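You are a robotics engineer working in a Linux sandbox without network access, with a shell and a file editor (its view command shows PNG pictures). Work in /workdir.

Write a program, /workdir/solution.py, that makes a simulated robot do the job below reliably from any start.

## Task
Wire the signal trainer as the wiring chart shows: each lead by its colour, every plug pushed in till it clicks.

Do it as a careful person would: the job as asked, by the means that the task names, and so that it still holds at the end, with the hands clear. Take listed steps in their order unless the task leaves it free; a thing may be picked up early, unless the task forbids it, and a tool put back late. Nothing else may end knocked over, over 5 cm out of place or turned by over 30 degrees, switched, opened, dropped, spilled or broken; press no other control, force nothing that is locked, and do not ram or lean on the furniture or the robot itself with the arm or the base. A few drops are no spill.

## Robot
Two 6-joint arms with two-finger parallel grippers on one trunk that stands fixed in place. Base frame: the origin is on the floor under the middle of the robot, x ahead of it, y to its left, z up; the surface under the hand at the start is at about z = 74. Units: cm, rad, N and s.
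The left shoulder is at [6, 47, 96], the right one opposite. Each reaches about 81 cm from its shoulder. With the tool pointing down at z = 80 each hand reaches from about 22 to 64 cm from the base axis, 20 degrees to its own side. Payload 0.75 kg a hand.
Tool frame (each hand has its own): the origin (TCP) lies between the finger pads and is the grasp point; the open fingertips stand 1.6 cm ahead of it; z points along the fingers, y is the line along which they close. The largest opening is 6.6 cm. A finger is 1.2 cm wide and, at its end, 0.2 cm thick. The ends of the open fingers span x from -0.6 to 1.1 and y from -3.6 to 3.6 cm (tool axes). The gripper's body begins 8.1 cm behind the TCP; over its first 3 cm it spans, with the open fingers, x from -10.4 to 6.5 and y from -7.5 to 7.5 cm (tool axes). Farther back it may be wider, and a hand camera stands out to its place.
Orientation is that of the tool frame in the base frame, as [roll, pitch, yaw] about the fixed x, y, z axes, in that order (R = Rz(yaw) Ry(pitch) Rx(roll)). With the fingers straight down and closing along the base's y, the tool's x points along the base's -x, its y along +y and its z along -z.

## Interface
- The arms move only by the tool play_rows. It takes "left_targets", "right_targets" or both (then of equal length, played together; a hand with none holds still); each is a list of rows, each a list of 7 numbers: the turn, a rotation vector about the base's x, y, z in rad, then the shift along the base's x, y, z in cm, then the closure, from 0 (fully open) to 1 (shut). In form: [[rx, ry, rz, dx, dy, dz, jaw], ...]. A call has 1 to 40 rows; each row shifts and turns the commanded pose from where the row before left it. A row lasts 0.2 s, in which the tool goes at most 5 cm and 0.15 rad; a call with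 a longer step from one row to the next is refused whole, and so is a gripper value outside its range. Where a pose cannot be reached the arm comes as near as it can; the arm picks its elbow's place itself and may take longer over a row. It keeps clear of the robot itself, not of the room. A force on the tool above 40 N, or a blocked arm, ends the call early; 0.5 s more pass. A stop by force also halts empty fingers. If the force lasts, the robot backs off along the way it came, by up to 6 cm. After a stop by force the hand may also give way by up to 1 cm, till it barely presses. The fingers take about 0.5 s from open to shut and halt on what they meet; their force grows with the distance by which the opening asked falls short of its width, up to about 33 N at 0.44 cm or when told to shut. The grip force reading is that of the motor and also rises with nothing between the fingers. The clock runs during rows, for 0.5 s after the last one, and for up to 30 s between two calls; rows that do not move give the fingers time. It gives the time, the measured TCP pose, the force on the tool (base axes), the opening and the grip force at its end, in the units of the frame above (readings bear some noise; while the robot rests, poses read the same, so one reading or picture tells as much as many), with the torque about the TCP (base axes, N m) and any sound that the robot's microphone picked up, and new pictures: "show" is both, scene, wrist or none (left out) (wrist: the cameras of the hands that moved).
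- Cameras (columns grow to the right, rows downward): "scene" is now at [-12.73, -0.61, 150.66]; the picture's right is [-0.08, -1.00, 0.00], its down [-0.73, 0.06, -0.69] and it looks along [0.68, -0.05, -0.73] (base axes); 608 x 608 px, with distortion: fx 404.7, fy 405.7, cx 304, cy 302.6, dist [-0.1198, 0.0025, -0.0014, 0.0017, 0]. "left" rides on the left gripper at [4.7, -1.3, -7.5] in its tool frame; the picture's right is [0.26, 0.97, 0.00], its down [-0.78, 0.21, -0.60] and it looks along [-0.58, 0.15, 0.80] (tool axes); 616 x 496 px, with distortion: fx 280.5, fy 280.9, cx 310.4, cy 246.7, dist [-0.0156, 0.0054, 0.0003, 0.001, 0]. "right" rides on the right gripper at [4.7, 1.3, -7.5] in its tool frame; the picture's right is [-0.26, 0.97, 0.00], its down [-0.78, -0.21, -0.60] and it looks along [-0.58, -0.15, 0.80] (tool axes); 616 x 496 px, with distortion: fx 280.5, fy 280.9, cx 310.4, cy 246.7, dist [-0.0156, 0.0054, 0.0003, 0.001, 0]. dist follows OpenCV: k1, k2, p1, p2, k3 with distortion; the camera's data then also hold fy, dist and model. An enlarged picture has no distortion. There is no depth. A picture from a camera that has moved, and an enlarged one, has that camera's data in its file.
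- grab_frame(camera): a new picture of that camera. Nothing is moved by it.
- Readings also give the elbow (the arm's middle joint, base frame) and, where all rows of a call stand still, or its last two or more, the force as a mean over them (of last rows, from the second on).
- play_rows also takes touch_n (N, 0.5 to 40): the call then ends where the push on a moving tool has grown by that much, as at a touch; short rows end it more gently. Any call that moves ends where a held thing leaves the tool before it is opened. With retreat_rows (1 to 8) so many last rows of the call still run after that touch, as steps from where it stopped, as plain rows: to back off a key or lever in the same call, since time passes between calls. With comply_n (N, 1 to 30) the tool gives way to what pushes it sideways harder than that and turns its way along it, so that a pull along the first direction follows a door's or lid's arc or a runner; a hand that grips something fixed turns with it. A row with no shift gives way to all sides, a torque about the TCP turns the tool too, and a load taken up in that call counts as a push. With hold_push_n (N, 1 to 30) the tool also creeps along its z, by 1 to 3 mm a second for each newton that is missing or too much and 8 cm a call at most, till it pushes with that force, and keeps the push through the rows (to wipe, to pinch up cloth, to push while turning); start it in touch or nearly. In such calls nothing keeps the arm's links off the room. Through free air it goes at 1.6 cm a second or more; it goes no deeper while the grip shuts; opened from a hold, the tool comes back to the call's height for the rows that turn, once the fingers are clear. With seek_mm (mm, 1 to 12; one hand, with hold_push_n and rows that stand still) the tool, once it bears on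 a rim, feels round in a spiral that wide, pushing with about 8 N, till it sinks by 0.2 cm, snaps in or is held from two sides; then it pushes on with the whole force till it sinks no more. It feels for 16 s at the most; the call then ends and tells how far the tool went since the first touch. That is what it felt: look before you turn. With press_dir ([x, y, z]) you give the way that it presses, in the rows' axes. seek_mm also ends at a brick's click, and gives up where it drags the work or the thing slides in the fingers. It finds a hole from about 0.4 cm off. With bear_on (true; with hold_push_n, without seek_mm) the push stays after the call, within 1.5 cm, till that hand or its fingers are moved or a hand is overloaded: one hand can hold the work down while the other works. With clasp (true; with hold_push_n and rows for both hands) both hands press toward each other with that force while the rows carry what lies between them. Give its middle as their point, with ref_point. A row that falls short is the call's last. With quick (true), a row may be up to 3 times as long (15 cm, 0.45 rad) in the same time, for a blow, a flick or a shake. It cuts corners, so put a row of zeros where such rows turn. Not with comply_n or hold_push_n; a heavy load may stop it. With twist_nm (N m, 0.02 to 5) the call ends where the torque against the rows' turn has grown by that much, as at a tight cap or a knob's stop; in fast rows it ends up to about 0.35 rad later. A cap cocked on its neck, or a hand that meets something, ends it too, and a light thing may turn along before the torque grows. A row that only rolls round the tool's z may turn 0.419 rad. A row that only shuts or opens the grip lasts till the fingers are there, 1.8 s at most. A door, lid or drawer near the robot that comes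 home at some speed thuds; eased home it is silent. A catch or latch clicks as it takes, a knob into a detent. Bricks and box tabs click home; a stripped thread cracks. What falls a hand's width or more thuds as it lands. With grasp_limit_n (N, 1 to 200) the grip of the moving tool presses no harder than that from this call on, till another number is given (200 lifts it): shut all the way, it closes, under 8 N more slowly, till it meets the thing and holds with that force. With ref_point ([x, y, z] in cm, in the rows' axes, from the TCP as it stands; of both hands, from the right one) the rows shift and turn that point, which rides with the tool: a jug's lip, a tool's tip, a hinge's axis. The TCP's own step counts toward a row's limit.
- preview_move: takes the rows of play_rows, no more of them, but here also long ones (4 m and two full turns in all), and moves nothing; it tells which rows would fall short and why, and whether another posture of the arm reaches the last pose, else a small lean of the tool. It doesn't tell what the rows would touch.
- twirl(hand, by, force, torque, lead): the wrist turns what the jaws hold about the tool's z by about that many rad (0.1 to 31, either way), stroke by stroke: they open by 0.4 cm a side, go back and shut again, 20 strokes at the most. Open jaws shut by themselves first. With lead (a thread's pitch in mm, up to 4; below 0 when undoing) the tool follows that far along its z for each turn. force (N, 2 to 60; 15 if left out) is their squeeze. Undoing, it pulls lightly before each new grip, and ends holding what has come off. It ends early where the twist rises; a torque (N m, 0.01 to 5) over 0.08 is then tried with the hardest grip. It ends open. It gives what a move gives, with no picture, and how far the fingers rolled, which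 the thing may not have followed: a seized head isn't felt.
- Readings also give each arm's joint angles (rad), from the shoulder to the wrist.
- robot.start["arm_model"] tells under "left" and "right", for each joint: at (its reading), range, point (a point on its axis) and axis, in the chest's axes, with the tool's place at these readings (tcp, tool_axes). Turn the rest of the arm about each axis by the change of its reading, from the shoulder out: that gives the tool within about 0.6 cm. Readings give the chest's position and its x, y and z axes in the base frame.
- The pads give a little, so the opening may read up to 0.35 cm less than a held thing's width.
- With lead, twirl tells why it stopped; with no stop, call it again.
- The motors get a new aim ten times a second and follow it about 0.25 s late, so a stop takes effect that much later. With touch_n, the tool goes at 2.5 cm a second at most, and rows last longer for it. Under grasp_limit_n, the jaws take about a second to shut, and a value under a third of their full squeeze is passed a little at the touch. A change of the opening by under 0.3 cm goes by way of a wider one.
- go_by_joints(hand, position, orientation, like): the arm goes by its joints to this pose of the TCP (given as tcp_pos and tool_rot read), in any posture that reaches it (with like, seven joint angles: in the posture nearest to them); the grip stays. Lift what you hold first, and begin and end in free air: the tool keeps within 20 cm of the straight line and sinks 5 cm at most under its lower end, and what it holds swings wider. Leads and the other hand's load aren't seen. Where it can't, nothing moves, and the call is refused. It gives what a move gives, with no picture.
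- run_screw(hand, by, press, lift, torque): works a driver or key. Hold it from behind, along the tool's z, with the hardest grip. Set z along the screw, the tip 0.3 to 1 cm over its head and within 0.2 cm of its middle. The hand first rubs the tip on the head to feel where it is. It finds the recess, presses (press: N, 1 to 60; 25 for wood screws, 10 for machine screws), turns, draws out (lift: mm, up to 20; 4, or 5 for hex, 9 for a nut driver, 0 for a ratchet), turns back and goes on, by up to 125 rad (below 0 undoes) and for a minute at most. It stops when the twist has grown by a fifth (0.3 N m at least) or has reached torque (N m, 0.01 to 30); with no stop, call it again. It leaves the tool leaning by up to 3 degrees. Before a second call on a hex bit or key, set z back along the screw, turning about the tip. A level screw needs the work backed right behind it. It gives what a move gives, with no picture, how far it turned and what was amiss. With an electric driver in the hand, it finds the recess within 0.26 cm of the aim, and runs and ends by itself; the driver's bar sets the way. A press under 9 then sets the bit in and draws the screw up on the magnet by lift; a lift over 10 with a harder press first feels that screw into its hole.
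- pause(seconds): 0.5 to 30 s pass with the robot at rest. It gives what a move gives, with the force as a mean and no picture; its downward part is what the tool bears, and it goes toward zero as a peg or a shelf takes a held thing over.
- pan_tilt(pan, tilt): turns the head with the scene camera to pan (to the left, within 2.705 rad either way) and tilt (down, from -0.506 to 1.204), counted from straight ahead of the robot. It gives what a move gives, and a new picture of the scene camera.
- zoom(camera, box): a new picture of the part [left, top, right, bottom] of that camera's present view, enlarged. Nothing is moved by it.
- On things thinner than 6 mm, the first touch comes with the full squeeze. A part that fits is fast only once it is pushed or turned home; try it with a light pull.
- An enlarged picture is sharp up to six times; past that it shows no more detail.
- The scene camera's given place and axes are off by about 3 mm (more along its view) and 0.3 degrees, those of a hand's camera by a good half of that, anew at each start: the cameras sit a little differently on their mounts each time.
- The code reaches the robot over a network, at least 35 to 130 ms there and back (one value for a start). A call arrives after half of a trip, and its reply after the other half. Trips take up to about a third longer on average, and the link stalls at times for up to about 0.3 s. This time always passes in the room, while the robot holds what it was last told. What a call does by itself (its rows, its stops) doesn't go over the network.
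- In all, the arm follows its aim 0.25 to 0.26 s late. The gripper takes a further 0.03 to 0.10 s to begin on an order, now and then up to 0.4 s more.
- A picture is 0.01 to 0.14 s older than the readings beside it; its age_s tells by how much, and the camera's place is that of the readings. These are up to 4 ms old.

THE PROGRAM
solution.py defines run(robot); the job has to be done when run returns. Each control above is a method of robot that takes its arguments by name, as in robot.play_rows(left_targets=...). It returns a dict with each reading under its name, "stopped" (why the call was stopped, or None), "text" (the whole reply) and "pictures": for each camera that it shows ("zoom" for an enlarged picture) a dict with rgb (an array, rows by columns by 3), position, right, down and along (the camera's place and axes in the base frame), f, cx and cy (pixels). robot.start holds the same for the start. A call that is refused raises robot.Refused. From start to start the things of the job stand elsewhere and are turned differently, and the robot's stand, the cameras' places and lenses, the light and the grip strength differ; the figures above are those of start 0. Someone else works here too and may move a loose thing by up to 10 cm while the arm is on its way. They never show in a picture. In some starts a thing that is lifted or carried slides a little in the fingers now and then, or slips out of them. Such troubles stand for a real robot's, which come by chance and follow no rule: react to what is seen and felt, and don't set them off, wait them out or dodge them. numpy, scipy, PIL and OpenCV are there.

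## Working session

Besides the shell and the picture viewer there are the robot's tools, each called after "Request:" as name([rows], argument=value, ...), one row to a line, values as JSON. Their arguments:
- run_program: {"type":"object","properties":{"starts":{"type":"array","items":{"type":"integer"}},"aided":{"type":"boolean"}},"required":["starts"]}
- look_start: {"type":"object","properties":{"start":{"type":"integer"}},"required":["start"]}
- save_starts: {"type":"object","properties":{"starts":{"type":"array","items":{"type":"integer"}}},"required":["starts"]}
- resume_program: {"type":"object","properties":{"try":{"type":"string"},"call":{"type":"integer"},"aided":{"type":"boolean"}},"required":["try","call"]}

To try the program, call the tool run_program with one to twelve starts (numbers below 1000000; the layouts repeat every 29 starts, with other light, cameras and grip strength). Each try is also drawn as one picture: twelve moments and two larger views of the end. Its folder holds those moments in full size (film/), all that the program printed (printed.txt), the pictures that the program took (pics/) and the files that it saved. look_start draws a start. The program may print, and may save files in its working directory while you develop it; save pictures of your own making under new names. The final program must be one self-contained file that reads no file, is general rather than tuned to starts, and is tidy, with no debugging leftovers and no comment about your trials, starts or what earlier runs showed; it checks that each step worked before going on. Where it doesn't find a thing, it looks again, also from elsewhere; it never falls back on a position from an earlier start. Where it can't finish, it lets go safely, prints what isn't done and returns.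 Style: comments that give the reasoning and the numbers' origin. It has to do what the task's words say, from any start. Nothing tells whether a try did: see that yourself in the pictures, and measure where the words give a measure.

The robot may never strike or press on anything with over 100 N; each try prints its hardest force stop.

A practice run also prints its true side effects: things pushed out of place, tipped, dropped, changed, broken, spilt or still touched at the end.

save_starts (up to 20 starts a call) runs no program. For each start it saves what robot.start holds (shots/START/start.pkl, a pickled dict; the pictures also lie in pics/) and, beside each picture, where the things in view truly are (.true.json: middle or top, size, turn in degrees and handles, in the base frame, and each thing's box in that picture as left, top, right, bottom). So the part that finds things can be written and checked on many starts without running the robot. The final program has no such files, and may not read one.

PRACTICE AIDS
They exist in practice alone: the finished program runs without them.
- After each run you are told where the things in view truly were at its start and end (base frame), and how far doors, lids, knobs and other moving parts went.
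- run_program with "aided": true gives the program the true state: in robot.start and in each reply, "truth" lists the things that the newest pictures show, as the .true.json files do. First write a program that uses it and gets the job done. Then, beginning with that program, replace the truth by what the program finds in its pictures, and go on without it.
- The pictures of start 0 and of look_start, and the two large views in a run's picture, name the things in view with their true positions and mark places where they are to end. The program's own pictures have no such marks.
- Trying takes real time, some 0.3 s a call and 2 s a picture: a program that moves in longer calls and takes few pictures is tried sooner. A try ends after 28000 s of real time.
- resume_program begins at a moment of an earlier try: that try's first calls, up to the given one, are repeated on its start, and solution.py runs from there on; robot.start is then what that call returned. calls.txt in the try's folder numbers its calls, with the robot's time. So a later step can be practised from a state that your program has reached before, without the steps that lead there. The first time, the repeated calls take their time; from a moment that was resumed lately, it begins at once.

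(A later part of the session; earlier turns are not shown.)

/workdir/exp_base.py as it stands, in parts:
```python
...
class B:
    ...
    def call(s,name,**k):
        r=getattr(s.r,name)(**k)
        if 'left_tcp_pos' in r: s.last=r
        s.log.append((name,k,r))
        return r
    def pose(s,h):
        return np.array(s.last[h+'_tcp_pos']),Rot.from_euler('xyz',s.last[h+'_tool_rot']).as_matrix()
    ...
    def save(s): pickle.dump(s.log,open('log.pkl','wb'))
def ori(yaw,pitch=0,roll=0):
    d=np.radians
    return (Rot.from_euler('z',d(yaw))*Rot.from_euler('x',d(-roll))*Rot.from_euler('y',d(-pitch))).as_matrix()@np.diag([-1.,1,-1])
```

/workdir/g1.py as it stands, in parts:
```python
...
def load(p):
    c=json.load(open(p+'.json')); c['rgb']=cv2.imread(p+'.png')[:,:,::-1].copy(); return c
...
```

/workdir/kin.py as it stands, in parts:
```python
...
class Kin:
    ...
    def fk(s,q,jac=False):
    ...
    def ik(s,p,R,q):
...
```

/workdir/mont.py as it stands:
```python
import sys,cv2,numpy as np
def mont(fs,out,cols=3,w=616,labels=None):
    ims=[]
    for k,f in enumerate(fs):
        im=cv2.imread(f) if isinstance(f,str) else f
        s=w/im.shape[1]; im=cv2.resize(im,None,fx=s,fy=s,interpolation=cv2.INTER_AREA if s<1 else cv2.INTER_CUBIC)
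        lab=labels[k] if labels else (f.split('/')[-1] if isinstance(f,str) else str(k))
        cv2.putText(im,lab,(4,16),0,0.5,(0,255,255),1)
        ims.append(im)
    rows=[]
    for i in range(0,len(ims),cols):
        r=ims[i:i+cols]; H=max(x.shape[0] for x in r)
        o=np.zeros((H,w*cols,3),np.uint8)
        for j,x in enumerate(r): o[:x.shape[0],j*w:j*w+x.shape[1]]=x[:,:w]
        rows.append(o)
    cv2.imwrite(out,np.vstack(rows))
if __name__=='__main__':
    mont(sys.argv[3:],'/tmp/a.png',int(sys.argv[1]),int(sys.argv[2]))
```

Request:
run_program(starts=[1,4,13,16], aided=true)

```text
start 1: the program ran to its end; ended at 49 s after 74 calls; force stops 0; side effects: none; picture: runs/007_start1/film.png
truly, at the start (base frame, cm): yellow lead middle [25.7, -2.5, 74.3]; yellow plug middle [27.6, 19.5, 74.6], turned -55.0 degrees; yellow plug middle [23.5, -24.3, 74.6], turned -57.0 degrees; black lead middle [37.1, -6.7, 74.3]; black plug middle [31.6, 14.4, 74.6], turned -37.0 degrees; black plug middle [40.2, -28.4, 74.6], turned -55.0 degrees; red lead middle [35.9, -5.6, 74.4]; red plug middle [36.2, 15.9, 74.6], turned 29.0 degrees; red plug middle [33.5, -27.2, 74.6], turned -147.0 degrees; green lead middle [45.8, 10.1, 74.3]; green plug middle [47.1, 32.1, 74.6], turned -61.0 degrees; green plug middle [44.2, -11.8, 74.6], turned -57.0 degrees; blue lead middle [50.2, -7.4, 74.3]; blue plug middle [50.6, 14.6, 74.6], turned -51.0 degrees; blue plug middle [51.6, -29.3, 74.6], turned -56.0 degrees; flat card box lid flap middle [40.5, 42.2, 74.1], turned to 0.0 degrees (shut 90.0, open 0.0)
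truly, at the end (base frame, cm): yellow lead middle [25.7, -2.5, 74.3]; yellow plug middle [27.6, 19.5, 74.6], turned -55.0 degrees; yellow plug middle [23.5, -24.3, 74.6], turned -57.0 degrees; black lead middle [37.1, -6.7, 74.3]; black plug middle [31.6, 14.4, 74.6], turned -37.0 degrees; black plug middle [40.2, -28.4, 74.6], turned -55.0 degrees; red lead middle [35.9, -5.6, 74.4]; red plug middle [36.2, 15.9, 74.6], turned 29.0 degrees; red plug middle [33.5, -27.2, 74.6], turned -147.0 degrees; green lead middle [45.8, 10.1, 74.3]; green plug middle [47.1, 32.1, 74.6], turned -61.0 degrees; green plug middle [44.2, -11.8, 74.6], turned -57.0 degrees; blue lead middle [50.2, -7.4, 74.3]; blue plug middle [50.6, 14.6, 74.6], turned -51.0 degrees; blue plug middle [51.6, -29.3, 74.6], turned -56.0 degrees; solenoid coil middle [47.7, -39.9, 76.1], turned -88.0 degrees
truly, parts that move: flat card box lid flap turns from 90 (shut) to 0 (open) degrees: 0 at the start, 0 to 0 on the way, 0 at the end
real 114.19050645828247

start 4: the program ran to its end; ended at 54 s after 74 calls; force stops 0; side effects: none; picture: runs/007_start4/film.png
truly, at the start (base frame, cm): yellow lead middle [24.3, 6.7, 74.3]; yellow plug middle [22.4, 28.6, 74.6], turned -45.0 degrees; yellow plug middle [25.9, -15.2, 74.6], turned -48.0 degrees; black lead middle [29.8, -2.5, 74.3]; black plug middle [31.6, 19.4, 74.6], turned -68.0 degrees; black plug middle [27.8, -24.4, 74.6], turned -65.0 degrees; red lead middle [46.9, -3.2, 74.3]; red plug middle [44.9, 18.6, 74.6], turned 160.0 degrees; red plug middle [48.2, -25.1, 74.6], turned -52.0 degrees; green lead middle [47.2, 11.9, 74.4]; green plug middle [52.8, 33.1, 74.6], turned -170.0 degrees; green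 plug middle [42.2, -9.3, 74.6], turned -8.0 degrees; blue lead middle [47.4, 17.3, 74.5]; blue plug middle [49.2, 39.0, 74.6], turned -168.0 degrees; blue plug middle [48.8, -4.7, 74.6], turned -39.0 degrees; solenoid coil middle [37.7, -34.8, 76.1], turned -93.0 degrees
truly, at the end (base frame, cm): yellow lead middle [24.3, 6.7, 74.3]; yellow plug middle [22.4, 28.6, 74.6], turned -45.0 degrees; yellow plug middle [25.9, -15.2, 74.6], turned -48.0 degrees; black lead middle [29.8, -2.5, 74.3]; black plug middle [31.6, 19.4, 74.6], turned -68.0 degrees; black plug middle [27.8, -24.4, 74.6], turned -65.0 degrees; red lead middle [46.9, -3.2, 74.3]; red plug middle [44.9, 18.6, 74.6], turned 160.0 degrees; red plug middle [48.2, -25.1, 74.6], turned -52.0 degrees; green lead middle [47.2, 11.9, 74.4]; green plug middle [52.8, 33.1, 74.6], turned -170.0 degrees; green plug middle [42.2, -9.3, 74.6], turned -8.0 degrees; blue lead middle [47.4, 17.3, 74.5]; blue plug middle [49.2, 39.0, 74.6], turned -168.0 degrees; blue plug middle [48.8, -4.7, 74.6], turned -39.0 degrees; solenoid coil middle [47.7, -34.9, 76.1], turned -88.0 degrees
real 121.3769919872284

start 13: the program ran to its end; ended at 53 s after 74 calls; force stops 0; side effects: none; picture: runs/007_start13/film.png
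truly, at the start (base frame, cm): yellow lead middle [22.7, -6.0, 74.3]; yellow plug middle [21.9, 16.0, 74.6], turned -48.0 degrees; yellow plug middle [23.1, -28.0, 74.6], turned -51.0 degrees; black lead middle [27.9, -7.7, 74.3]; black plug middle [28.3, 14.3, 74.6], turned -65.0 degrees; black plug middle [27.1, -29.7, 74.6], turned -62.0 degrees; red lead middle [36.0, 10.3, 74.3]; red plug middle [33.7, 32.2, 74.6], turned -88.0 degrees; red plug middle [37.9, -11.6, 74.6], turned -46.0 degrees; green lead middle [44.8, 8.1, 74.3]; green plug middle [46.2, 30.1, 74.6], turned -67.0 degrees; green plug middle [43.1, -13.8, 74.6], turned -64.0 degrees; blue lead middle [51.8, 12.5, 74.3]; blue plug middle [51.6, 34.5, 74.6], turned -62.0 degrees; blue plug middle [51.6, -9.5, 74.6], turned -67.0 degrees; flat card box lid flap middle [40.5, 42.2, 74.1], turned to 0.0 degrees (shut 90.0, open 0.0)
truly, at the end (base frame, cm): yellow lead middle [22.7, -6.0, 74.3]; yellow plug middle [21.9, 16.0, 74.6], turned -48.0 degrees; yellow plug middle [23.1, -28.0, 74.6], turned -51.0 degrees; black lead middle [27.9, -7.7, 74.3]; black plug middle [28.3, 14.3, 74.6], turned -65.0 degrees; black plug middle [27.1, -29.7, 74.6], turned -62.0 degrees; red lead middle [36.0, 10.3, 74.3]; red plug middle [33.7, 32.2, 74.6], turned -88.0 degrees; red plug middle [37.9, -11.6, 74.6], turned -46.0 degrees; green lead middle [44.8, 8.1, 74.3]; green plug middle [46.2, 30.1, 74.6], turned -67.0 degrees; green plug middle [43.1, -13.8, 74.6], turned -64.0 degrees; blue lead middle [51.8, 12.5, 74.3]; blue plug middle [51.6, 34.5, 74.6], turned -62.0 degrees; blue plug middle [51.6, -9.5, 74.6], turned -67.0 degrees; solenoid coil middle [47.7, -39.9, 76.1], turned -88.0 degrees
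truly, parts that move: flat card box lid flap turns from 90 (shut) to 0 (open) degrees: 0 at the start, 0 to 0 on the way, 0 at the end
real 116.84851813316345

start 16: the program ran to its end; ended at 48 s after 74 calls; force stops 0; side effects: none; picture: runs/007_start16/film.png
truly, at the start (base frame, cm): yellow lead middle [27.4, -24.1, 74.3]; yellow plug middle [26.5, -2.1, 74.6], turned -48.0 degrees; yellow plug middle [28.0, -46.0, 74.6], turned -50.0 degrees; black lead middle [39.4, -18.4, 74.4]; black plug middle [31.2, 1.6, 74.6], turned -21.0 degrees; black plug middle [43.4, -39.9, 74.6], turned -33.0 degrees; red lead middle [35.1, -13.1, 74.3]; red plug middle [35.5, 8.7, 74.6], turned -87.0 degrees; red plug middle [33.6, -34.9, 74.6], turned -65.0 degrees; green lead middle [46.6, 0.6, 74.3]; green plug middle [40.4, 21.7, 74.6], turned -47.0 degrees; green plug middle [52.5, -20.6, 74.6], turned -44.0 degrees; blue lead middle [48.3, -19.3, 74.3]; blue plug middle [45.2, 2.5, 74.6], turned -55.0 degrees; blue plug middle [51.0, -41.1, 74.6], turned -59.0 degrees; solenoid coil middle [37.7, -49.8, 76.1], turned -93.0 degrees
truly, at the end (base frame, cm): yellow lead middle [27.4, -24.1, 74.3]; yellow plug middle [26.5, -2.1, 74.6], turned -48.0 degrees; yellow plug middle [28.0, -46.0, 74.6], turned -50.0 degrees; black lead middle [39.4, -18.4, 74.4]; black plug middle [31.2, 1.6, 74.6], turned -21.0 degrees; black plug middle [43.4, -39.9, 74.6], turned -33.0 degrees; red lead middle [35.1, -13.1, 74.3]; red plug middle [35.5, 8.7, 74.6], turned -87.0 degrees; red plug middle [33.6, -34.9, 74.6], turned -65.0 degrees; green lead middle [46.6, 0.6, 74.3]; green plug middle [40.4, 21.7, 74.6], turned -47.0 degrees; green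 plug middle [52.5, -20.6, 74.6], turned -44.0 degrees; blue lead middle [48.3, -19.3, 74.3]; blue plug middle [45.2, 2.5, 74.6], turned -55.0 degrees; blue plug middle [51.0, -41.1, 74.6], turned -59.0 degrees; flat card box lid flap middle [40.5, 32.2, 74.1], turned to 0.0 degrees (shut 90.0, open 0.0)
truly, parts that move: flat card box right lid wing turns from 90 (shut) to 0 (open) degrees: 0 at the start, 0 to 0 on the way, 0 at the end; flat card box lid flap turns from 90 (shut) to 0 (open) degrees: 0 at the start, 0 to 0 on the way, 0 at the end
real 119.99298763275146
```

```bash
cd /workdir; ls runs; for d in $(ls -t runs | head -4); do cat runs/$d/printed.txt | cut -c1-300; tail -1 runs/$d/calls.txt; done
```

```text
003_start0
004_start0
005_start0
006_start0
007_start1
007_start13
007_start16
007_start4
real 119.99298763275146
74 48.3 s play_rows
real 121.3769919872284
74 54.0 s play_rows
real 116.84851813316345
74 53.0 s play_rows
real 114.19050645828247
74 49.1 s play_rows
```

```bash
cd /workdir; cat > fr.py <<'EOF'
from kin import *
import sys
for run in sys.argv[1:]:
  log=pickle.load(open(f'runs/{run}/log.pkl','rb')); st=log[0][2]
  for h in ('left','right'):
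    K=Kin(st,h)
    pc=np.array(st[h+'_tcp_pos']); Rc=Rot.from_euler('xyz',st[h+'_tool_rot']).as_matrix()
    D=[]
    for n,k,r in log:
        if h+'_targets' not in k: continue
        for row in k[h+'_targets']:
            pc=pc+row[3:6]; Rc=Rot.from_rotvec(row[:3]).as_matrix()@Rc
        q=np.array(r[h+'_joint angles'])[J]
        pm=np.array(r[h+'_tcp_pos']); Rm=Rot.from_euler('xyz',r[h+'_tool_rot']).as_matrix()
        qc=K.ik(pc,Rc,q); qm=K.ik(pm,Rm,q); Jm=K.fk(q,True)[2]
        tau=Jm[:3].T@np.array(r[h+'_ft_force'])/100+Jm[3:].T@np.array(r[h+'_wrist_torque'])
        D.append(np.r_[qc,qm,q,tau,pm-pc])
    D=np.array(D)[-45:]
    qc,qm,q,tau=D[:,:6],D[:,6:12],D[:,12:18],D[:,18:24]
    print(run,h,'q',q[0],'pos err sd',D[:,24:].std(0),'mean',D[:,24:].mean(0))
    print('  e min',((qc-q)*1000).min(0),'max',((qc-q)*1000).max(0))
    print('  tau min',tau.min(0),'max',tau.max(0))
    print('  slope',[ (round(np.polyfit((qc-q)[:,j],tau[:,j],1)[0],1),round(np.corrcoef((qc-q)[:,j],tau[:,j])[0,1],2)) for j in range(6)])
    import cv2
    im=np.full((900,1800,3),255,np.uint8)
    for j in range(6):
        o=np.array([j%3*600,j//3*450+225])
        for a,col in ((qc,(255,0,0)),(q,(0,0,255)),(qm,(0,160,0))):
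            v=(a[:,j]-q[:,j].mean())*1000; s=200/max(abs((qc[:,j]-q[:,j].mean())*1000).max(),15)
            P=(np.c_[np.arange(45)*13,-v*s]+o).astype(np.int32); cv2.polylines(im,[P],False,col,1,cv2.LINE_AA)
            for p in P: cv2.circle(im,tuple(map(int,p)),2,col,-1)
        cv2.line(im,(int(o[0])+590,int(o[1])),(int(o[0])+590,int(o[1]-10*s)),(0,0,0),2)
    cv2.imwrite(f'/tmp/fr_{run}_{h}.png',im)
EOF
python3 fr.py 007_start1 007_start4 007_start13 007_start16 | sed 's/np.float64//g'
```

```text
007_start1 left q [ 0.763  0.66   1.653 -0.295  0.202  1.141] pos err sd [0.21  0.122 0.512] mean [-0.186  0.171 -0.461]
  e min [ -6.69  -23.645 -25.907  -7.118  -2.651 -75.803] max [ 6.197 10.968  0.378 71.126 17.984  9.458]
  tau min [-0.809 -2.039 -2.917 -0.092 -1.202 -0.103] max [0.814 2.527 2.718 0.116 1.277 0.1  ]
  slope [((-48.3), (-0.33)), ((-123.6), (-0.84)), ((-212.1), (-0.85)), ((-0.3), (-0.09)), ((25.7), (0.17)), ((0.7), (0.19))]
007_start1 right q [ 0.639  0.524  1.883 -0.56   0.291  1.178] pos err sd [0.158 0.121 0.335] mean [-0.345 -0.311 -0.344]
  e min [ -3.808 -13.007 -26.796 -27.405   3.103 -31.047] max [ 9.702 14.261 -7.9   28.494 19.089 29.023]
  tau min [-0.951 -1.818 -2.63  -0.154 -1.463 -0.075] max [0.811 2.73  3.001 0.14  1.27  0.083]
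  slope [((-40.0), (-0.31)), ((-79.8), (-0.71)), ((-295.6), (-0.93)), ((0.4), (0.06)), ((-48.8), (-0.23)), ((0.7), (0.19))]
007_start4 left q [ 0.757  0.663  1.651 -0.269  0.204  1.115] pos err sd [0.193 0.141 0.493] mean [-0.419  0.487 -0.553]
  e min [ -4.822 -17.445 -39.697  -9.557   7.654 -59.549] max [ 10.068  14.679 -13.124  61.973  28.898  13.292]
  tau min [-1.053 -2.809 -2.494 -0.155 -1.022 -0.158] max [0.747 2.896 2.526 0.145 1.26  0.15 ]
  slope [((-60.2), (-0.42)), ((-130.2), (-0.85)), ((-173.2), (-0.77)), ((-1.7), (-0.31)), ((45.8), (0.3)), ((1.5), (0.26))]
007_start4 right q [ 0.641  0.513  1.881 -0.536  0.302  1.152] pos err sd [0.157 0.121 0.334] mean [-0.297 -0.3   -0.032]
  e min [ -2.267  -9.152 -30.148 -29.476   0.898 -14.17 ] max [10.582 23.269 -5.816 17.266 23.064 30.807]
  tau min [-0.935 -1.769 -2.076 -0.154 -1.265 -0.115] max [0.984 2.047 2.652 0.179 1.32  0.128]
  slope [((-38.4), (-0.32)), ((-87.9), (-0.77)), ((-215.7), (-0.82)), ((-0.8), (-0.11)), ((-18.8), (-0.12)), ((1.5), (0.22))]
007_start13 left q [ 0.766  0.672  1.642 -0.276  0.202  1.131] pos err sd [0.167 0.146 0.497] mean [-0.27   0.274 -0.474]
  e min [ -5.001 -22.698 -23.169 -20.759  -8.785 -50.998] max [ 6.336 13.472  0.771 48.76  14.844 23.456]
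  tau min [-0.815 -2.078 -1.941 -0.097 -1.308 -0.109] max [0.701 2.806 2.806 0.125 1.117 0.124]
  slope [((-40.0), (-0.24)), ((-119.8), (-0.87)), ((-156.9), (-0.7)), ((0.1), (0.03)), ((3.3), (0.03)), ((-0.2), (-0.04))]
007_start13 right q [ 0.628  0.52   1.883 -0.56   0.293  1.173] pos err sd [0.134 0.12  0.332] mean [-0.457 -0.42  -0.413]
  e min [ -1.529 -10.807 -34.211 -22.352   7.428 -24.805] max [ 10.599  17.63  -11.565  24.353  29.345  33.748]
  tau min [-0.966 -1.334 -2.459 -0.187 -1.114 -0.115] max [0.94  2.181 2.807 0.157 1.274 0.11 ]
  slope [((-53.0), (-0.35)), ((-93.2), (-0.8)), ((-226.6), (-0.81)), ((0.3), (0.04)), ((0.6), (0.0)), ((0.9), (0.15))]
007_start16 left q [ 0.766  0.66   1.658 -0.323  0.194  1.175] pos err sd [0.174 0.153 0.473] mean [-0.426  0.515 -0.293]
  e min [ -1.868 -10.391 -45.333 -28.06    9.434 -46.013] max [  8.806  23.143 -20.641  45.897  29.102  28.774]
  tau min [-1.061 -2.44  -2.507 -0.077 -1.376 -0.096] max [1.078 3.171 2.884 0.119 1.3   0.108]
  slope [((-63.7), (-0.34)), ((-130.4), (-0.82)), ((-278.0), (-0.88)), ((-0.1), (-0.05)), ((-45.9), (-0.24)), ((0.1), (0.04))]
007_start16 right q [ 0.635  0.522  1.876 -0.545  0.293  1.161] pos err sd [0.136 0.097 0.377] mean [-0.382 -0.191 -0.439]
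  e min [ -7.558 -17.8   -28.59  -10.194   0.389 -53.853] max [ 3.068 12.483 -3.004 49.447 24.11  11.053]
  tau min [-0.96  -1.435 -2.489 -0.131 -1.359 -0.122] max [1.194 2.361 2.492 0.197 0.973 0.114]
  slope [((-69.0), (-0.4)), ((-98.7), (-0.84)), ((-237.7), (-0.89)), ((-0.2), (-0.03)), ((24.0), (0.17)), ((1.7), (0.28))]
```

View /tmp/fr_007_start1_left.png

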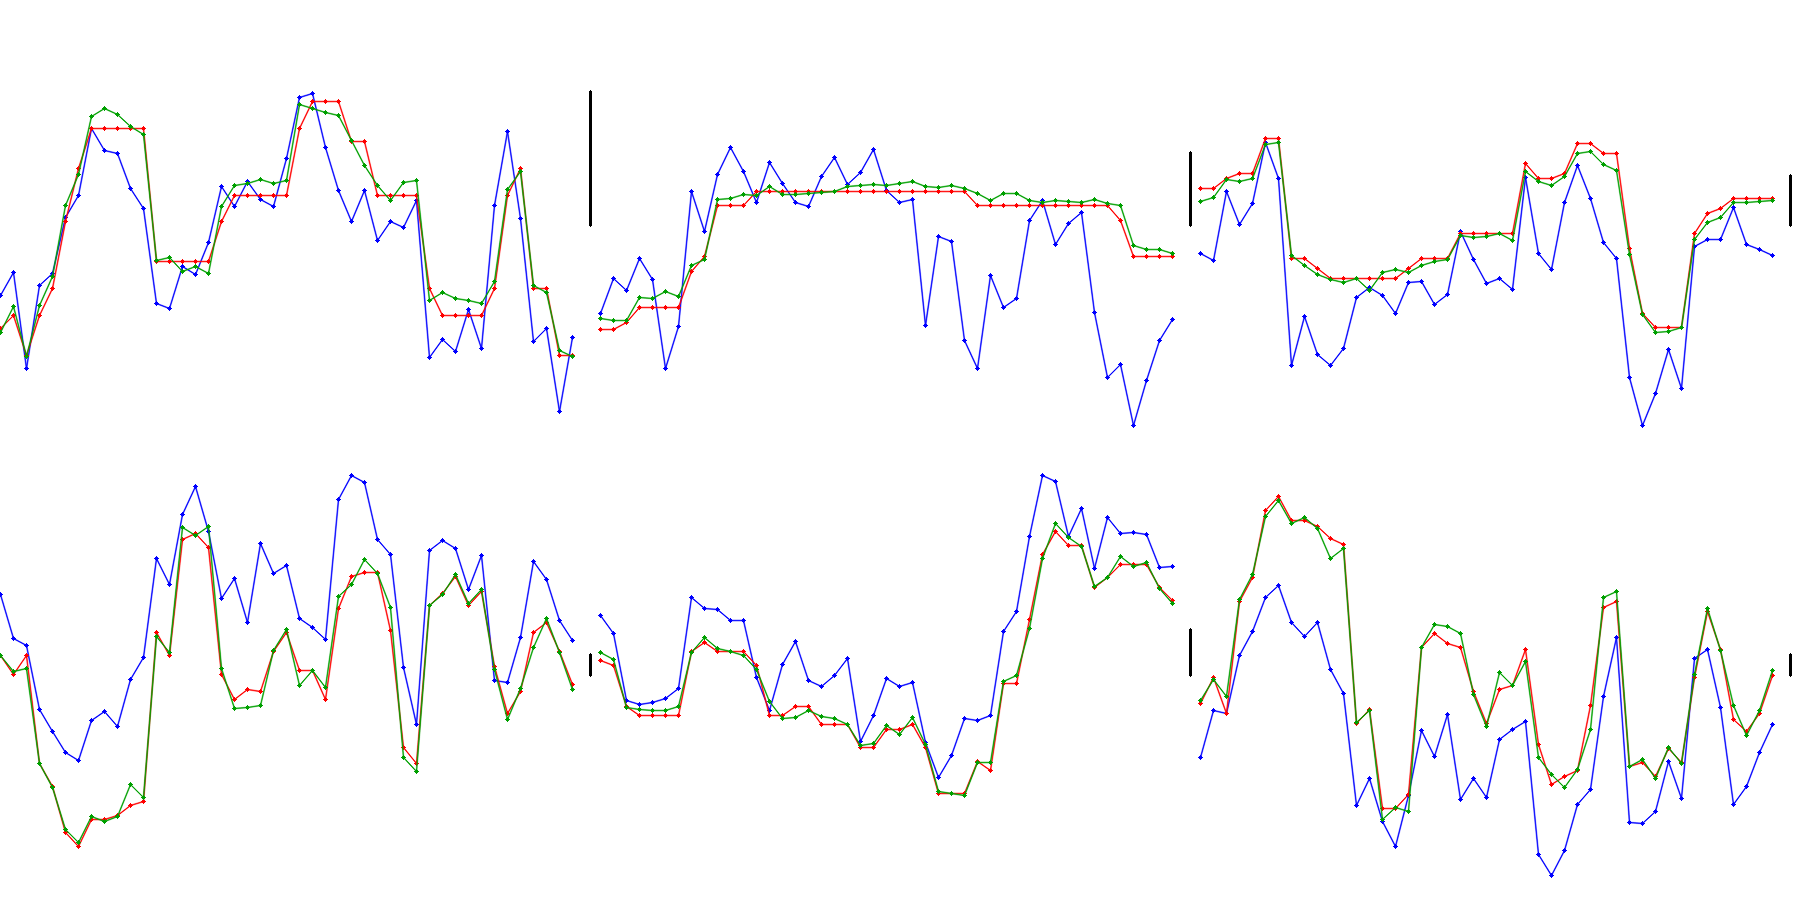

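```bash
cd /workdir/runs/007_start13/pics; ls *.png | tr '\n' ' '; python3 ../../../mont.py 3 608 002_scene.png 003_zoom.png 004_zoom.png 006_zoom.png 007_zoom.png 008_zoom.png 009_left.png 013_left.png 013_right.png
```

```text
000_left.png 000_right.png 000_scene.png 001_left.png 001_right.png 002_scene.png 003_zoom.png 004_zoom.png 005_zoom.png 006_zoom.png 007_zoom.png 008_zoom.png 009_left.png 009_right.png 010_left.png 010_right.png 011_left.png 011_right.png 013_left.png 013_right.png 014_left.png 014_right.png 014_scene.png 016_left.png 018_left.png 020_left.png 022_left.png 024_left.png 027_left.png 029_left.png 031_left.png 033_left.png 035_left.png 037_left.png 040_left.png 042_left.png 044_left.png 046_left.png 048_left.png 
```

View /tmp/a.png

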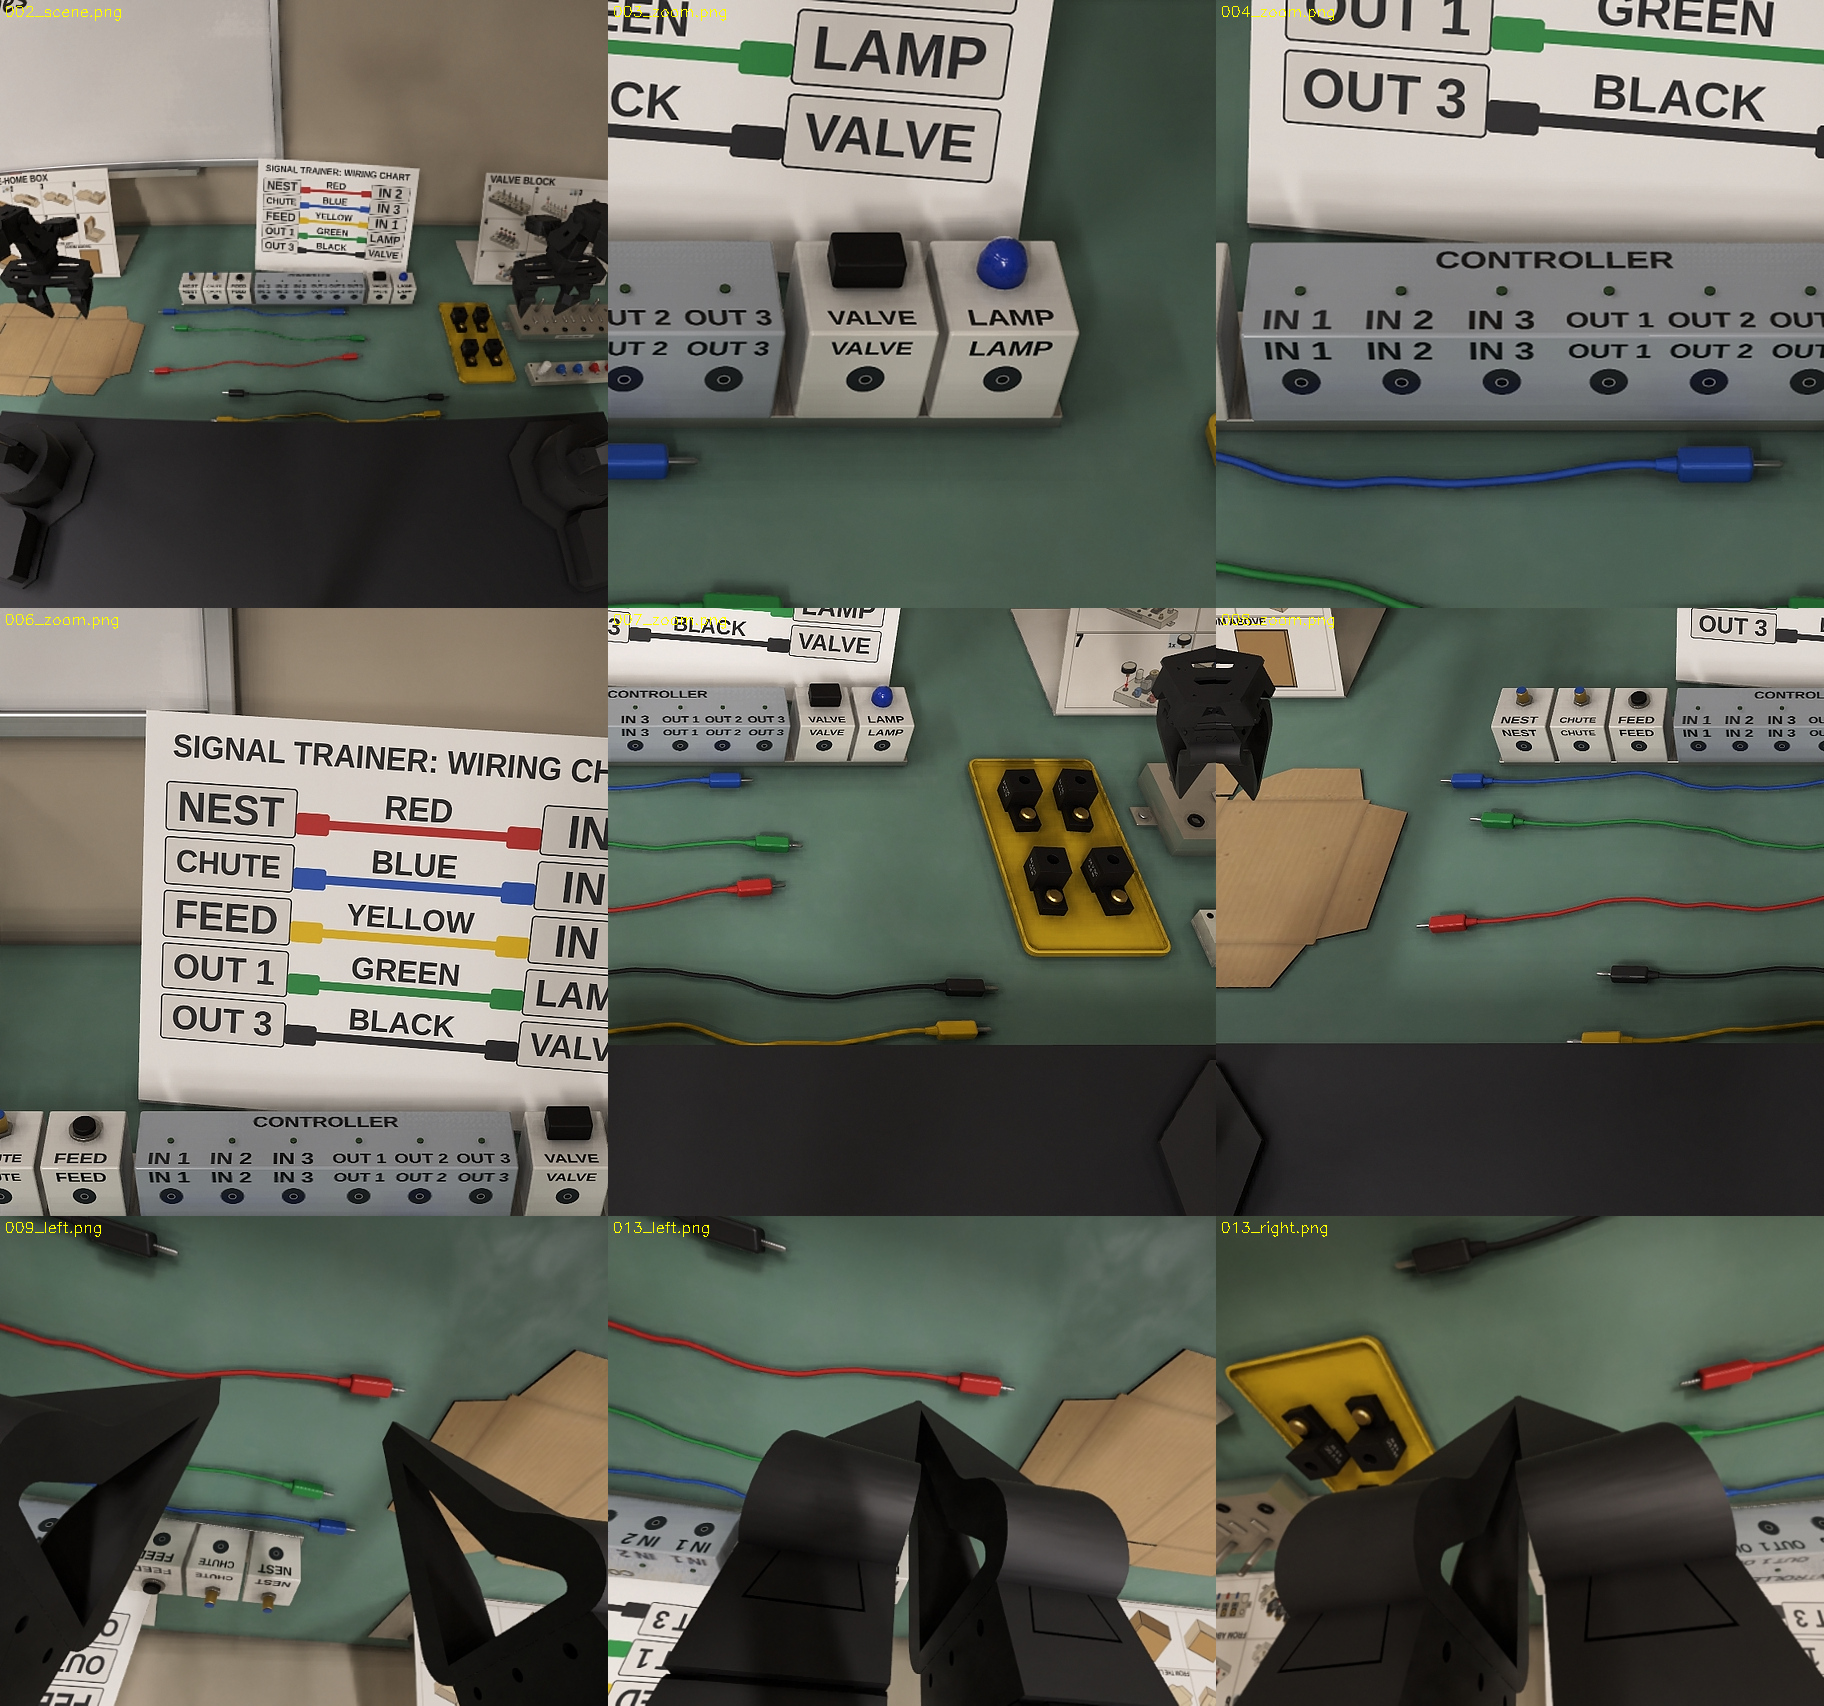

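```bash
cd /workdir; cat > bl.py <<'EOF'
from kin import *
import cv2,sys
from scipy.optimize import least_squares
def rays(c,uv):
    K=np.array([[c['f'],0,c['cx']],[0,c['fy'],c['cy']],[0,0,1]])
    return cv2.undistortPoints(np.array(uv,float).reshape(-1,1,2),K,np.array(c['dist'])).reshape(-1,2)
for run in sys.argv[1:]:
    log=pickle.load(open(f'runs/{run}/log.pkl','rb'))
    P=[r['pictures']['left'] for n,k,r in log if n=='grab_frame']
    g0=cv2.cvtColor(P[0]['rgb'],cv2.COLOR_RGB2GRAY)
    m=cv2.erode((cv2.blur(g0,(9,9))>75).astype(np.uint8),np.ones((15,15))); m[:170]=0; m[400:]=0; m[:,:230]=0; m[:,380:]=0
    f0=cv2.goodFeaturesToTrack(g0,60,0.1,5,mask=m)
    T=[];ok=np.ones(len(f0),bool)
    for p in P:
        g=cv2.cvtColor(p['rgb'],cv2.COLOR_RGB2GRAY)
        f1,s,e=cv2.calcOpticalFlowPyrLK(g0,g,f0,None,winSize=(15,15),maxLevel=2); f2,s2,_=cv2.calcOpticalFlowPyrLK(g,g0,f1,None,winSize=(15,15),maxLevel=2)
        ok&=(s[:,0]>0)&(np.linalg.norm(f2-f0,axis=2)[:,0]<0.3); T.append(f1[:,0])
    T=np.array(T)[:,ok]
    c=P[0]; R=np.array([c['right'],c['down'],c['along']]); d=np.c_[rays(c,T[0]),np.ones(ok.sum())]@R
    X=c['position']+d*((54.4-c['position'][0])/d[:,0])[:,None]
    print(run,ok.sum(),X[:,2].round(0))
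    keep=(X[:,2]<81)&(X[:,2]>75)
    for p,t in zip(P,T):
        R=np.array([p['right'],p['down'],p['along']]); Y=(X-p['position'])@R.T
        pred=Y[:,:2]/Y[:,2:]; obs=rays(p,t); o0=rays(c,T[0])
        print('  pred mm',np.median(((pred-o0)*Y[:,2:]*10)[keep],0).round(1),'obs-pred',np.median(((obs-pred)*Y[:,2:]*10)[keep],0).round(2))
EOF
python3 bl.py 007_start1 007_start13 007_start4; cd runs/007_start13/pics; python3 ../../../mont.py 3 608 016_left.png 014_right.png 014_scene.png
```

```text
007_start1 31 [82. 83. 82. 83. 83. 83. 84. 84. 83. 82. 82. 82. 82. 83. 82. 82. 81. 82. 83. 82. 81. 82. 84. 84. 83. 81. 80. 84. 82. 82. 83.]
  pred mm [ 0. -0.] obs-pred [-0.01  0.01]
  pred mm [0.4 0.8] obs-pred [-0.1  -0.48]
  pred mm [0.5 0.3] obs-pred [ 0.28 -0.33]
  pred mm [0.2 0.7] obs-pred [-0.29 -0.15]
  pred mm [0.9 1.4] obs-pred [-0.42 -0.42]
  pred mm [-2.   3.8] obs-pred [ 0.23 -0.31]
  pred mm [-1.7  4.4] obs-pred [ 0.13 -0.55]
  pred mm [5.7 4.1] obs-pred [-0.72 -0.9 ]
  pred mm [5.9 4.1] obs-pred [-0.67 -0.77]
  pred mm [3.6 7.4] obs-pred [-0.28 -0.93]
  pred mm [4.1 7.5] obs-pred [-0.45 -0.93]
  pred mm [4.  7.2] obs-pred [-0.37 -1.02]
  pred mm [3.4 7.1] obs-pred [-0.53 -0.74]
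  pred mm [5.1 6.6] obs-pred [-0.68 -0.71]
  pred mm [4.1 9. ] obs-pred [ 0.09 -1.01]
  pred mm [3.7 9.2] obs-pred [ 0.02 -0.9 ]
007_start13 11 [82. 83. 82. 81. 81. 82. 83. 81. 81. 83. 84.]
  pred mm [ 0. -0.] obs-pred [-0.  0.]
  pred mm [0.5 0.5] obs-pred [-0.07 -0.04]
  pred mm [ 3.  -0.6] obs-pred [-0.06 -0.07]
  pred mm [ 3.7 -0.8] obs-pred [-0.22 -0.1 ]
  pred mm [ 3.4 -0.5] obs-pred [ 0.01 -0.03]
  pred mm [-0.   2.2] obs-pred [ 0.63 -0.41]
  pred mm [-0.3  2.3] obs-pred [ 0.29 -0.31]
  pred mm [7.8 4.8] obs-pred [-0.32 -0.78]
  pred mm [7.6 5. ] obs-pred [-0.43 -0.58]
  pred mm [7.9 5.9] obs-pred [-0.53 -0.76]
  pred mm [7.4 6.8] obs-pred [-0.34 -0.93]
  pred mm [7.  7.4] obs-pred [-0.6  -1.17]
  pred mm [6.1 7.2] obs-pred [-0.53 -0.68]
  pred mm [5.3 7.9] obs-pred [-0.16 -0.71]
  pred mm [ 4.8 10. ] obs-pred [-0.31 -0.68]
  pred mm [ 3.6 10.6] obs-pred [-0.06 -0.98]
007_start4 22 [83. 84. 82. 84. 82. 84. 82. 82. 82. 82. 82. 82. 81. 82. 82. 82. 82. 84. 81. 82. 82. 84.]
  pred mm [-0. -0.] obs-pred [0.   0.02]
  pred mm [0.4 0.1] obs-pred [-0.23  0.13]
  pred mm [ 2.8 -0.2] obs-pred [-0.37  0.22]
  pred mm [2.6 0.9] obs-pred [-0.18  0.42]
  pred mm [2.6 1. ] obs-pred [-0.13  0.28]
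  pred mm [-0.7  3.4] obs-pred [ 0.33 -0.02]
  pred mm [-0.4  3.8] obs-pred [0.44 0.09]
  pred mm [6.9 4.9] obs-pred [-0.93  0.05]
  pred mm [6.8 5. ] obs-pred [-0.81 -0.02]
  pred mm [6.6 6. ] obs-pred [-0.86 -0.43]
  pred mm [6.4 6.8] obs-pred [-0.76 -0.57]
  pred mm [6.4 6.9] obs-pred [-0.73 -0.55]
  pred mm [6.4 6.9] obs-pred [-0.65 -0.7 ]
  pred mm [5.9 7.2] obs-pred [-0.51 -0.72]
  pred mm [4.7 8.5] obs-pred [-0.49 -0.71]
  pred mm [3.4 9.2] obs-pred [-0.32 -0.99]
```

View /tmp/a.png

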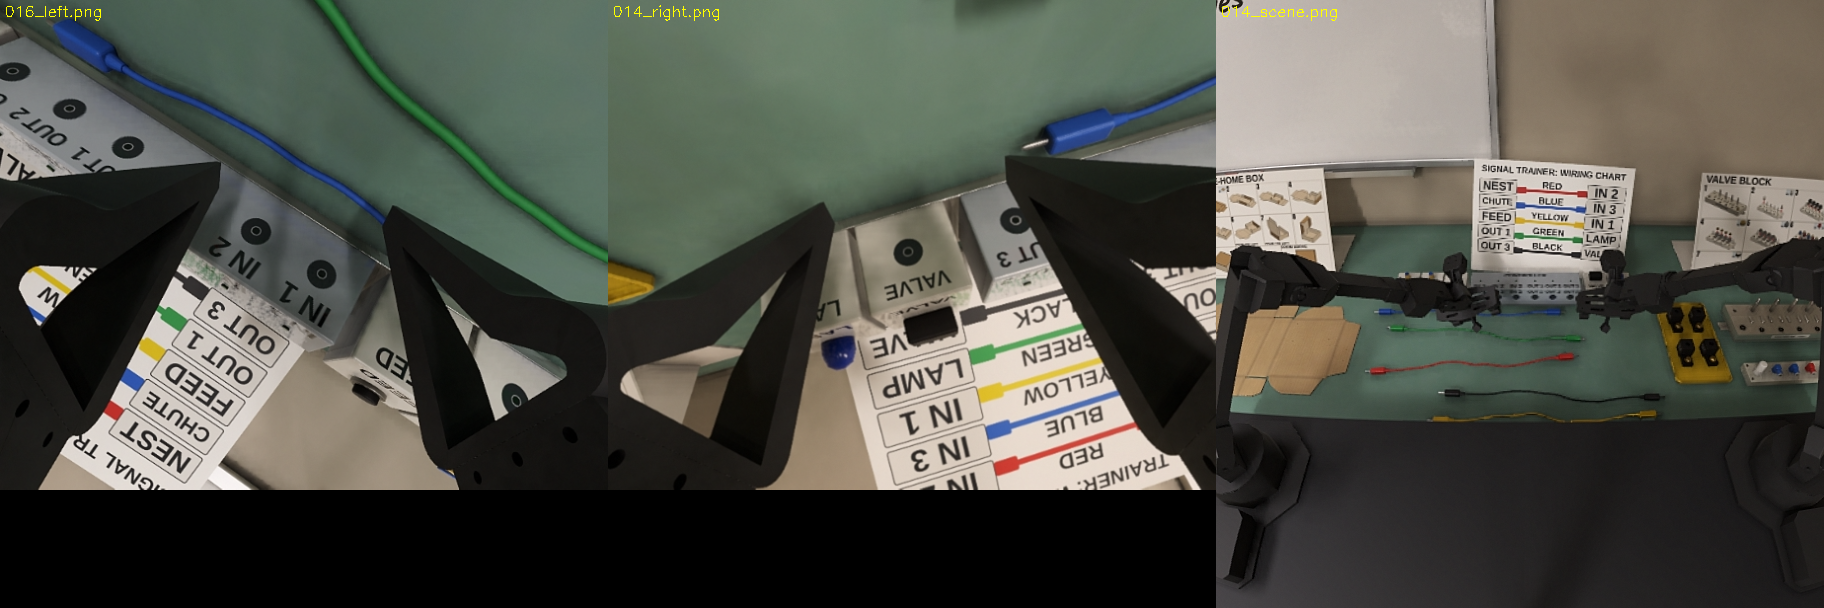

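```bash
cd /workdir; cat exp_base.py > solution.py; sed -n '/^J=/,/^if __name__/p' kin.py | head -n -1 >> solution.py; cat >> solution.py <<'EOF'
def run(robot):
    b=B(robot)
    try: go(b)
    finally: b.save()
def both(b,tg,jaw,**k):
    D={}
    for h,(p,R) in tg.items():
        p0,R0=b.pose(h); D[h]=(np.array(p)-p0,Rot.from_matrix(R@R0.T).as_rotvec())
    n=int(max(max(np.ceil(np.linalg.norm(d)/3),np.ceil(np.linalg.norm(w)/0.14)) for d,w in D.values()))
    return b.call('play_rows',**{h+'_targets':[[*map(float,w/n),*map(float,d/n),jaw]]*n for h,(d,w) in D.items()},**k)
def go(b):
    st=b.last; K={h:Kin(st,h) for h in ('left','right')}
    both(b,{'left':([47,22,82],ori(0,15,0)),'right':([48,-6,82],ori(0,22,-25))},0.0)
    rng=np.random.default_rng(1); P={h:np.zeros(6) for h in K}
    for i in range(120):
        rows={}
        for h in P:
            q=np.array(b.last[h+'_joint angles'])[J]; Jm=K[h].fk(q,True)[2]
            d=rng.normal(size=6)*np.array([4,12,10,10,6,10])*1e-3*rng.choice([0.4,1,1.5])-0.15*P[h]; P[h]+=d
            if i%10==9: P[h]-=d; d=d*0
            x=Jm@d
            rows[h+'_targets']=[[*map(float,x[3:]),*map(float,x[:3]),0.0]]
        b.call('play_rows',**rows)
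EOF
```

```text
(no output)
```

Request:
run_program(starts=[2,3])

```text
start 2: the program ran to its end; ended at 105 s after 121 calls; force stops 0; side effects: none; picture: runs/008_start2/film.png
truly, at the start (base frame, cm): yellow lead middle [27.3, -5.5, 74.3]; yellow plug middle [22.8, 16.0, 74.6], turned -38.0 degrees; yellow plug middle [31.5, -27.1, 74.6], turned -41.0 degrees; black lead middle [32.2, 10.1, 74.3]; black plug middle [34.0, 32.1, 74.6], turned -60.0 degrees; black plug middle [30.1, -11.8, 74.6], turned -63.0 degrees; red lead middle [37.4, -5.4, 74.3]; red plug middle [35.1, 16.6, 74.6], turned -177.0 degrees; red plug middle [40.2, -27.2, 74.6], turned -4.0 degrees; green lead middle [44.4, -8.4, 74.3]; green plug middle [40.4, 13.2, 74.6], turned -53.0 degrees; green plug middle [48.1, -30.1, 74.6], turned -50.0 degrees; blue lead middle [47.5, 6.7, 74.3]; blue plug middle [45.6, 28.6, 74.6], turned -58.0 degrees; blue plug middle [49.1, -15.3, 74.6], turned -62.0 degrees; solenoid coil middle [37.7, -39.8, 76.1], turned -93.0 degrees
truly, at the end (base frame, cm): yellow lead middle [27.3, -5.5, 74.3]; yellow plug middle [22.8, 16.0, 74.6], turned -38.0 degrees; yellow plug middle [31.5, -27.1, 74.6], turned -41.0 degrees; black lead middle [32.2, 10.1, 74.3]; black plug middle [34.0, 32.1, 74.6], turned -60.0 degrees; black plug middle [30.1, -11.8, 74.6], turned -63.0 degrees; red lead middle [37.4, -5.4, 74.3]; red plug middle [35.1, 16.6, 74.6], turned -177.0 degrees; red plug middle [40.2, -27.2, 74.6], turned -4.0 degrees; green lead middle [44.4, -8.4, 74.3]; green plug middle [40.4, 13.2, 74.6], turned -53.0 degrees; green plug middle [48.1, -30.1, 74.6], turned -50.0 degrees; blue lead middle [47.5, 6.7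, 74.3]; blue plug middle [45.6, 28.6, 74.6], turned -58.0 degrees; blue plug middle [49.1, -15.3, 74.6], turned -62.0 degrees; flat card box lid flap middle [40.5, 42.2, 74.1], turned to 0.0 degrees (shut 90.0, open 0.0)
truly, parts that move: flat card box lid flap turns from 90 (shut) to 0 (open) degrees: 0 at the start, 0 to 0 on the way, 0 at the end

start 3: the program ran to its end; ended at 96 s after 121 calls; force stops 0; side effects: none; picture: runs/008_start3/film.png
truly, at the start (base frame, cm): yellow lead middle [24.2, 9.9, 74.3]; yellow plug middle [22.7, 31.9, 74.6], turned -46.0 degrees; yellow plug middle [25.3, -12.0, 74.6], turned -49.0 degrees; black lead middle [27.7, -3.6, 74.3]; black plug middle [27.3, 18.4, 74.6], turned -63.0 degrees; black plug middle [27.8, -25.6, 74.6], turned -59.0 degrees; red lead middle [36.4, -0.3, 74.3]; red plug middle [34.8, 21.7, 74.6], turned -89.0 degrees; red plug middle [37.6, -22.2, 74.6], turned -48.0 degrees; green lead middle [52.3, 12.7, 74.3]; green plug middle [53.6, 34.7, 74.6], turned -67.0 degrees; green plug middle [50.6, -9.2, 74.6], turned -64.0 degrees; blue lead middle [47.8, 1.0, 74.3]; blue plug middle [50.5, 22.8, 74.6], turned -70.0 degrees; blue plug middle [44.8, -20.8, 74.6], turned -74.0 degrees; solenoid coil middle [37.7, -39.8, 76.1], turned -93.0 degrees
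truly, at the end (base frame, cm): yellow lead middle [24.2, 9.9, 74.3]; yellow plug middle [22.7, 31.9, 74.6], turned -46.0 degrees; yellow plug middle [25.3, -12.0, 74.6], turned -49.0 degrees; black lead middle [27.7, -3.6, 74.3]; black plug middle [27.3, 18.4, 74.6], turned -63.0 degrees; black plug middle [27.8, -25.6, 74.6], turned -59.0 degrees; red lead middle [36.4, -0.3, 74.3]; red plug middle [34.8, 21.7, 74.6], turned -89.0 degrees; red plug middle [37.6, -22.2, 74.6], turned -48.0 degrees; green lead middle [52.3, 12.7, 74.3]; green plug middle [53.6, 34.7, 74.6], turned -67.0 degrees; green plug middle [50.6, -9.2, 74.6], turned -64.0 degrees; blue lead middle [47.8, 1.0, 74.3]; blue plug middle [50.5, 22.8, 74.6], turned -70.0 degrees; blue plug middle [44.8, -20.8, 74.6], turned -74.0 degrees; flat card box lid flap middle [40.5, 42.2, 74.1], turned to 0.0 degrees (shut 90.0, open 0.0)
truly, parts that move: flat card box lid flap turns from 90 (shut) to 0 (open) degrees: 0 at the start, 0 to 0 on the way, 0 at the end
```

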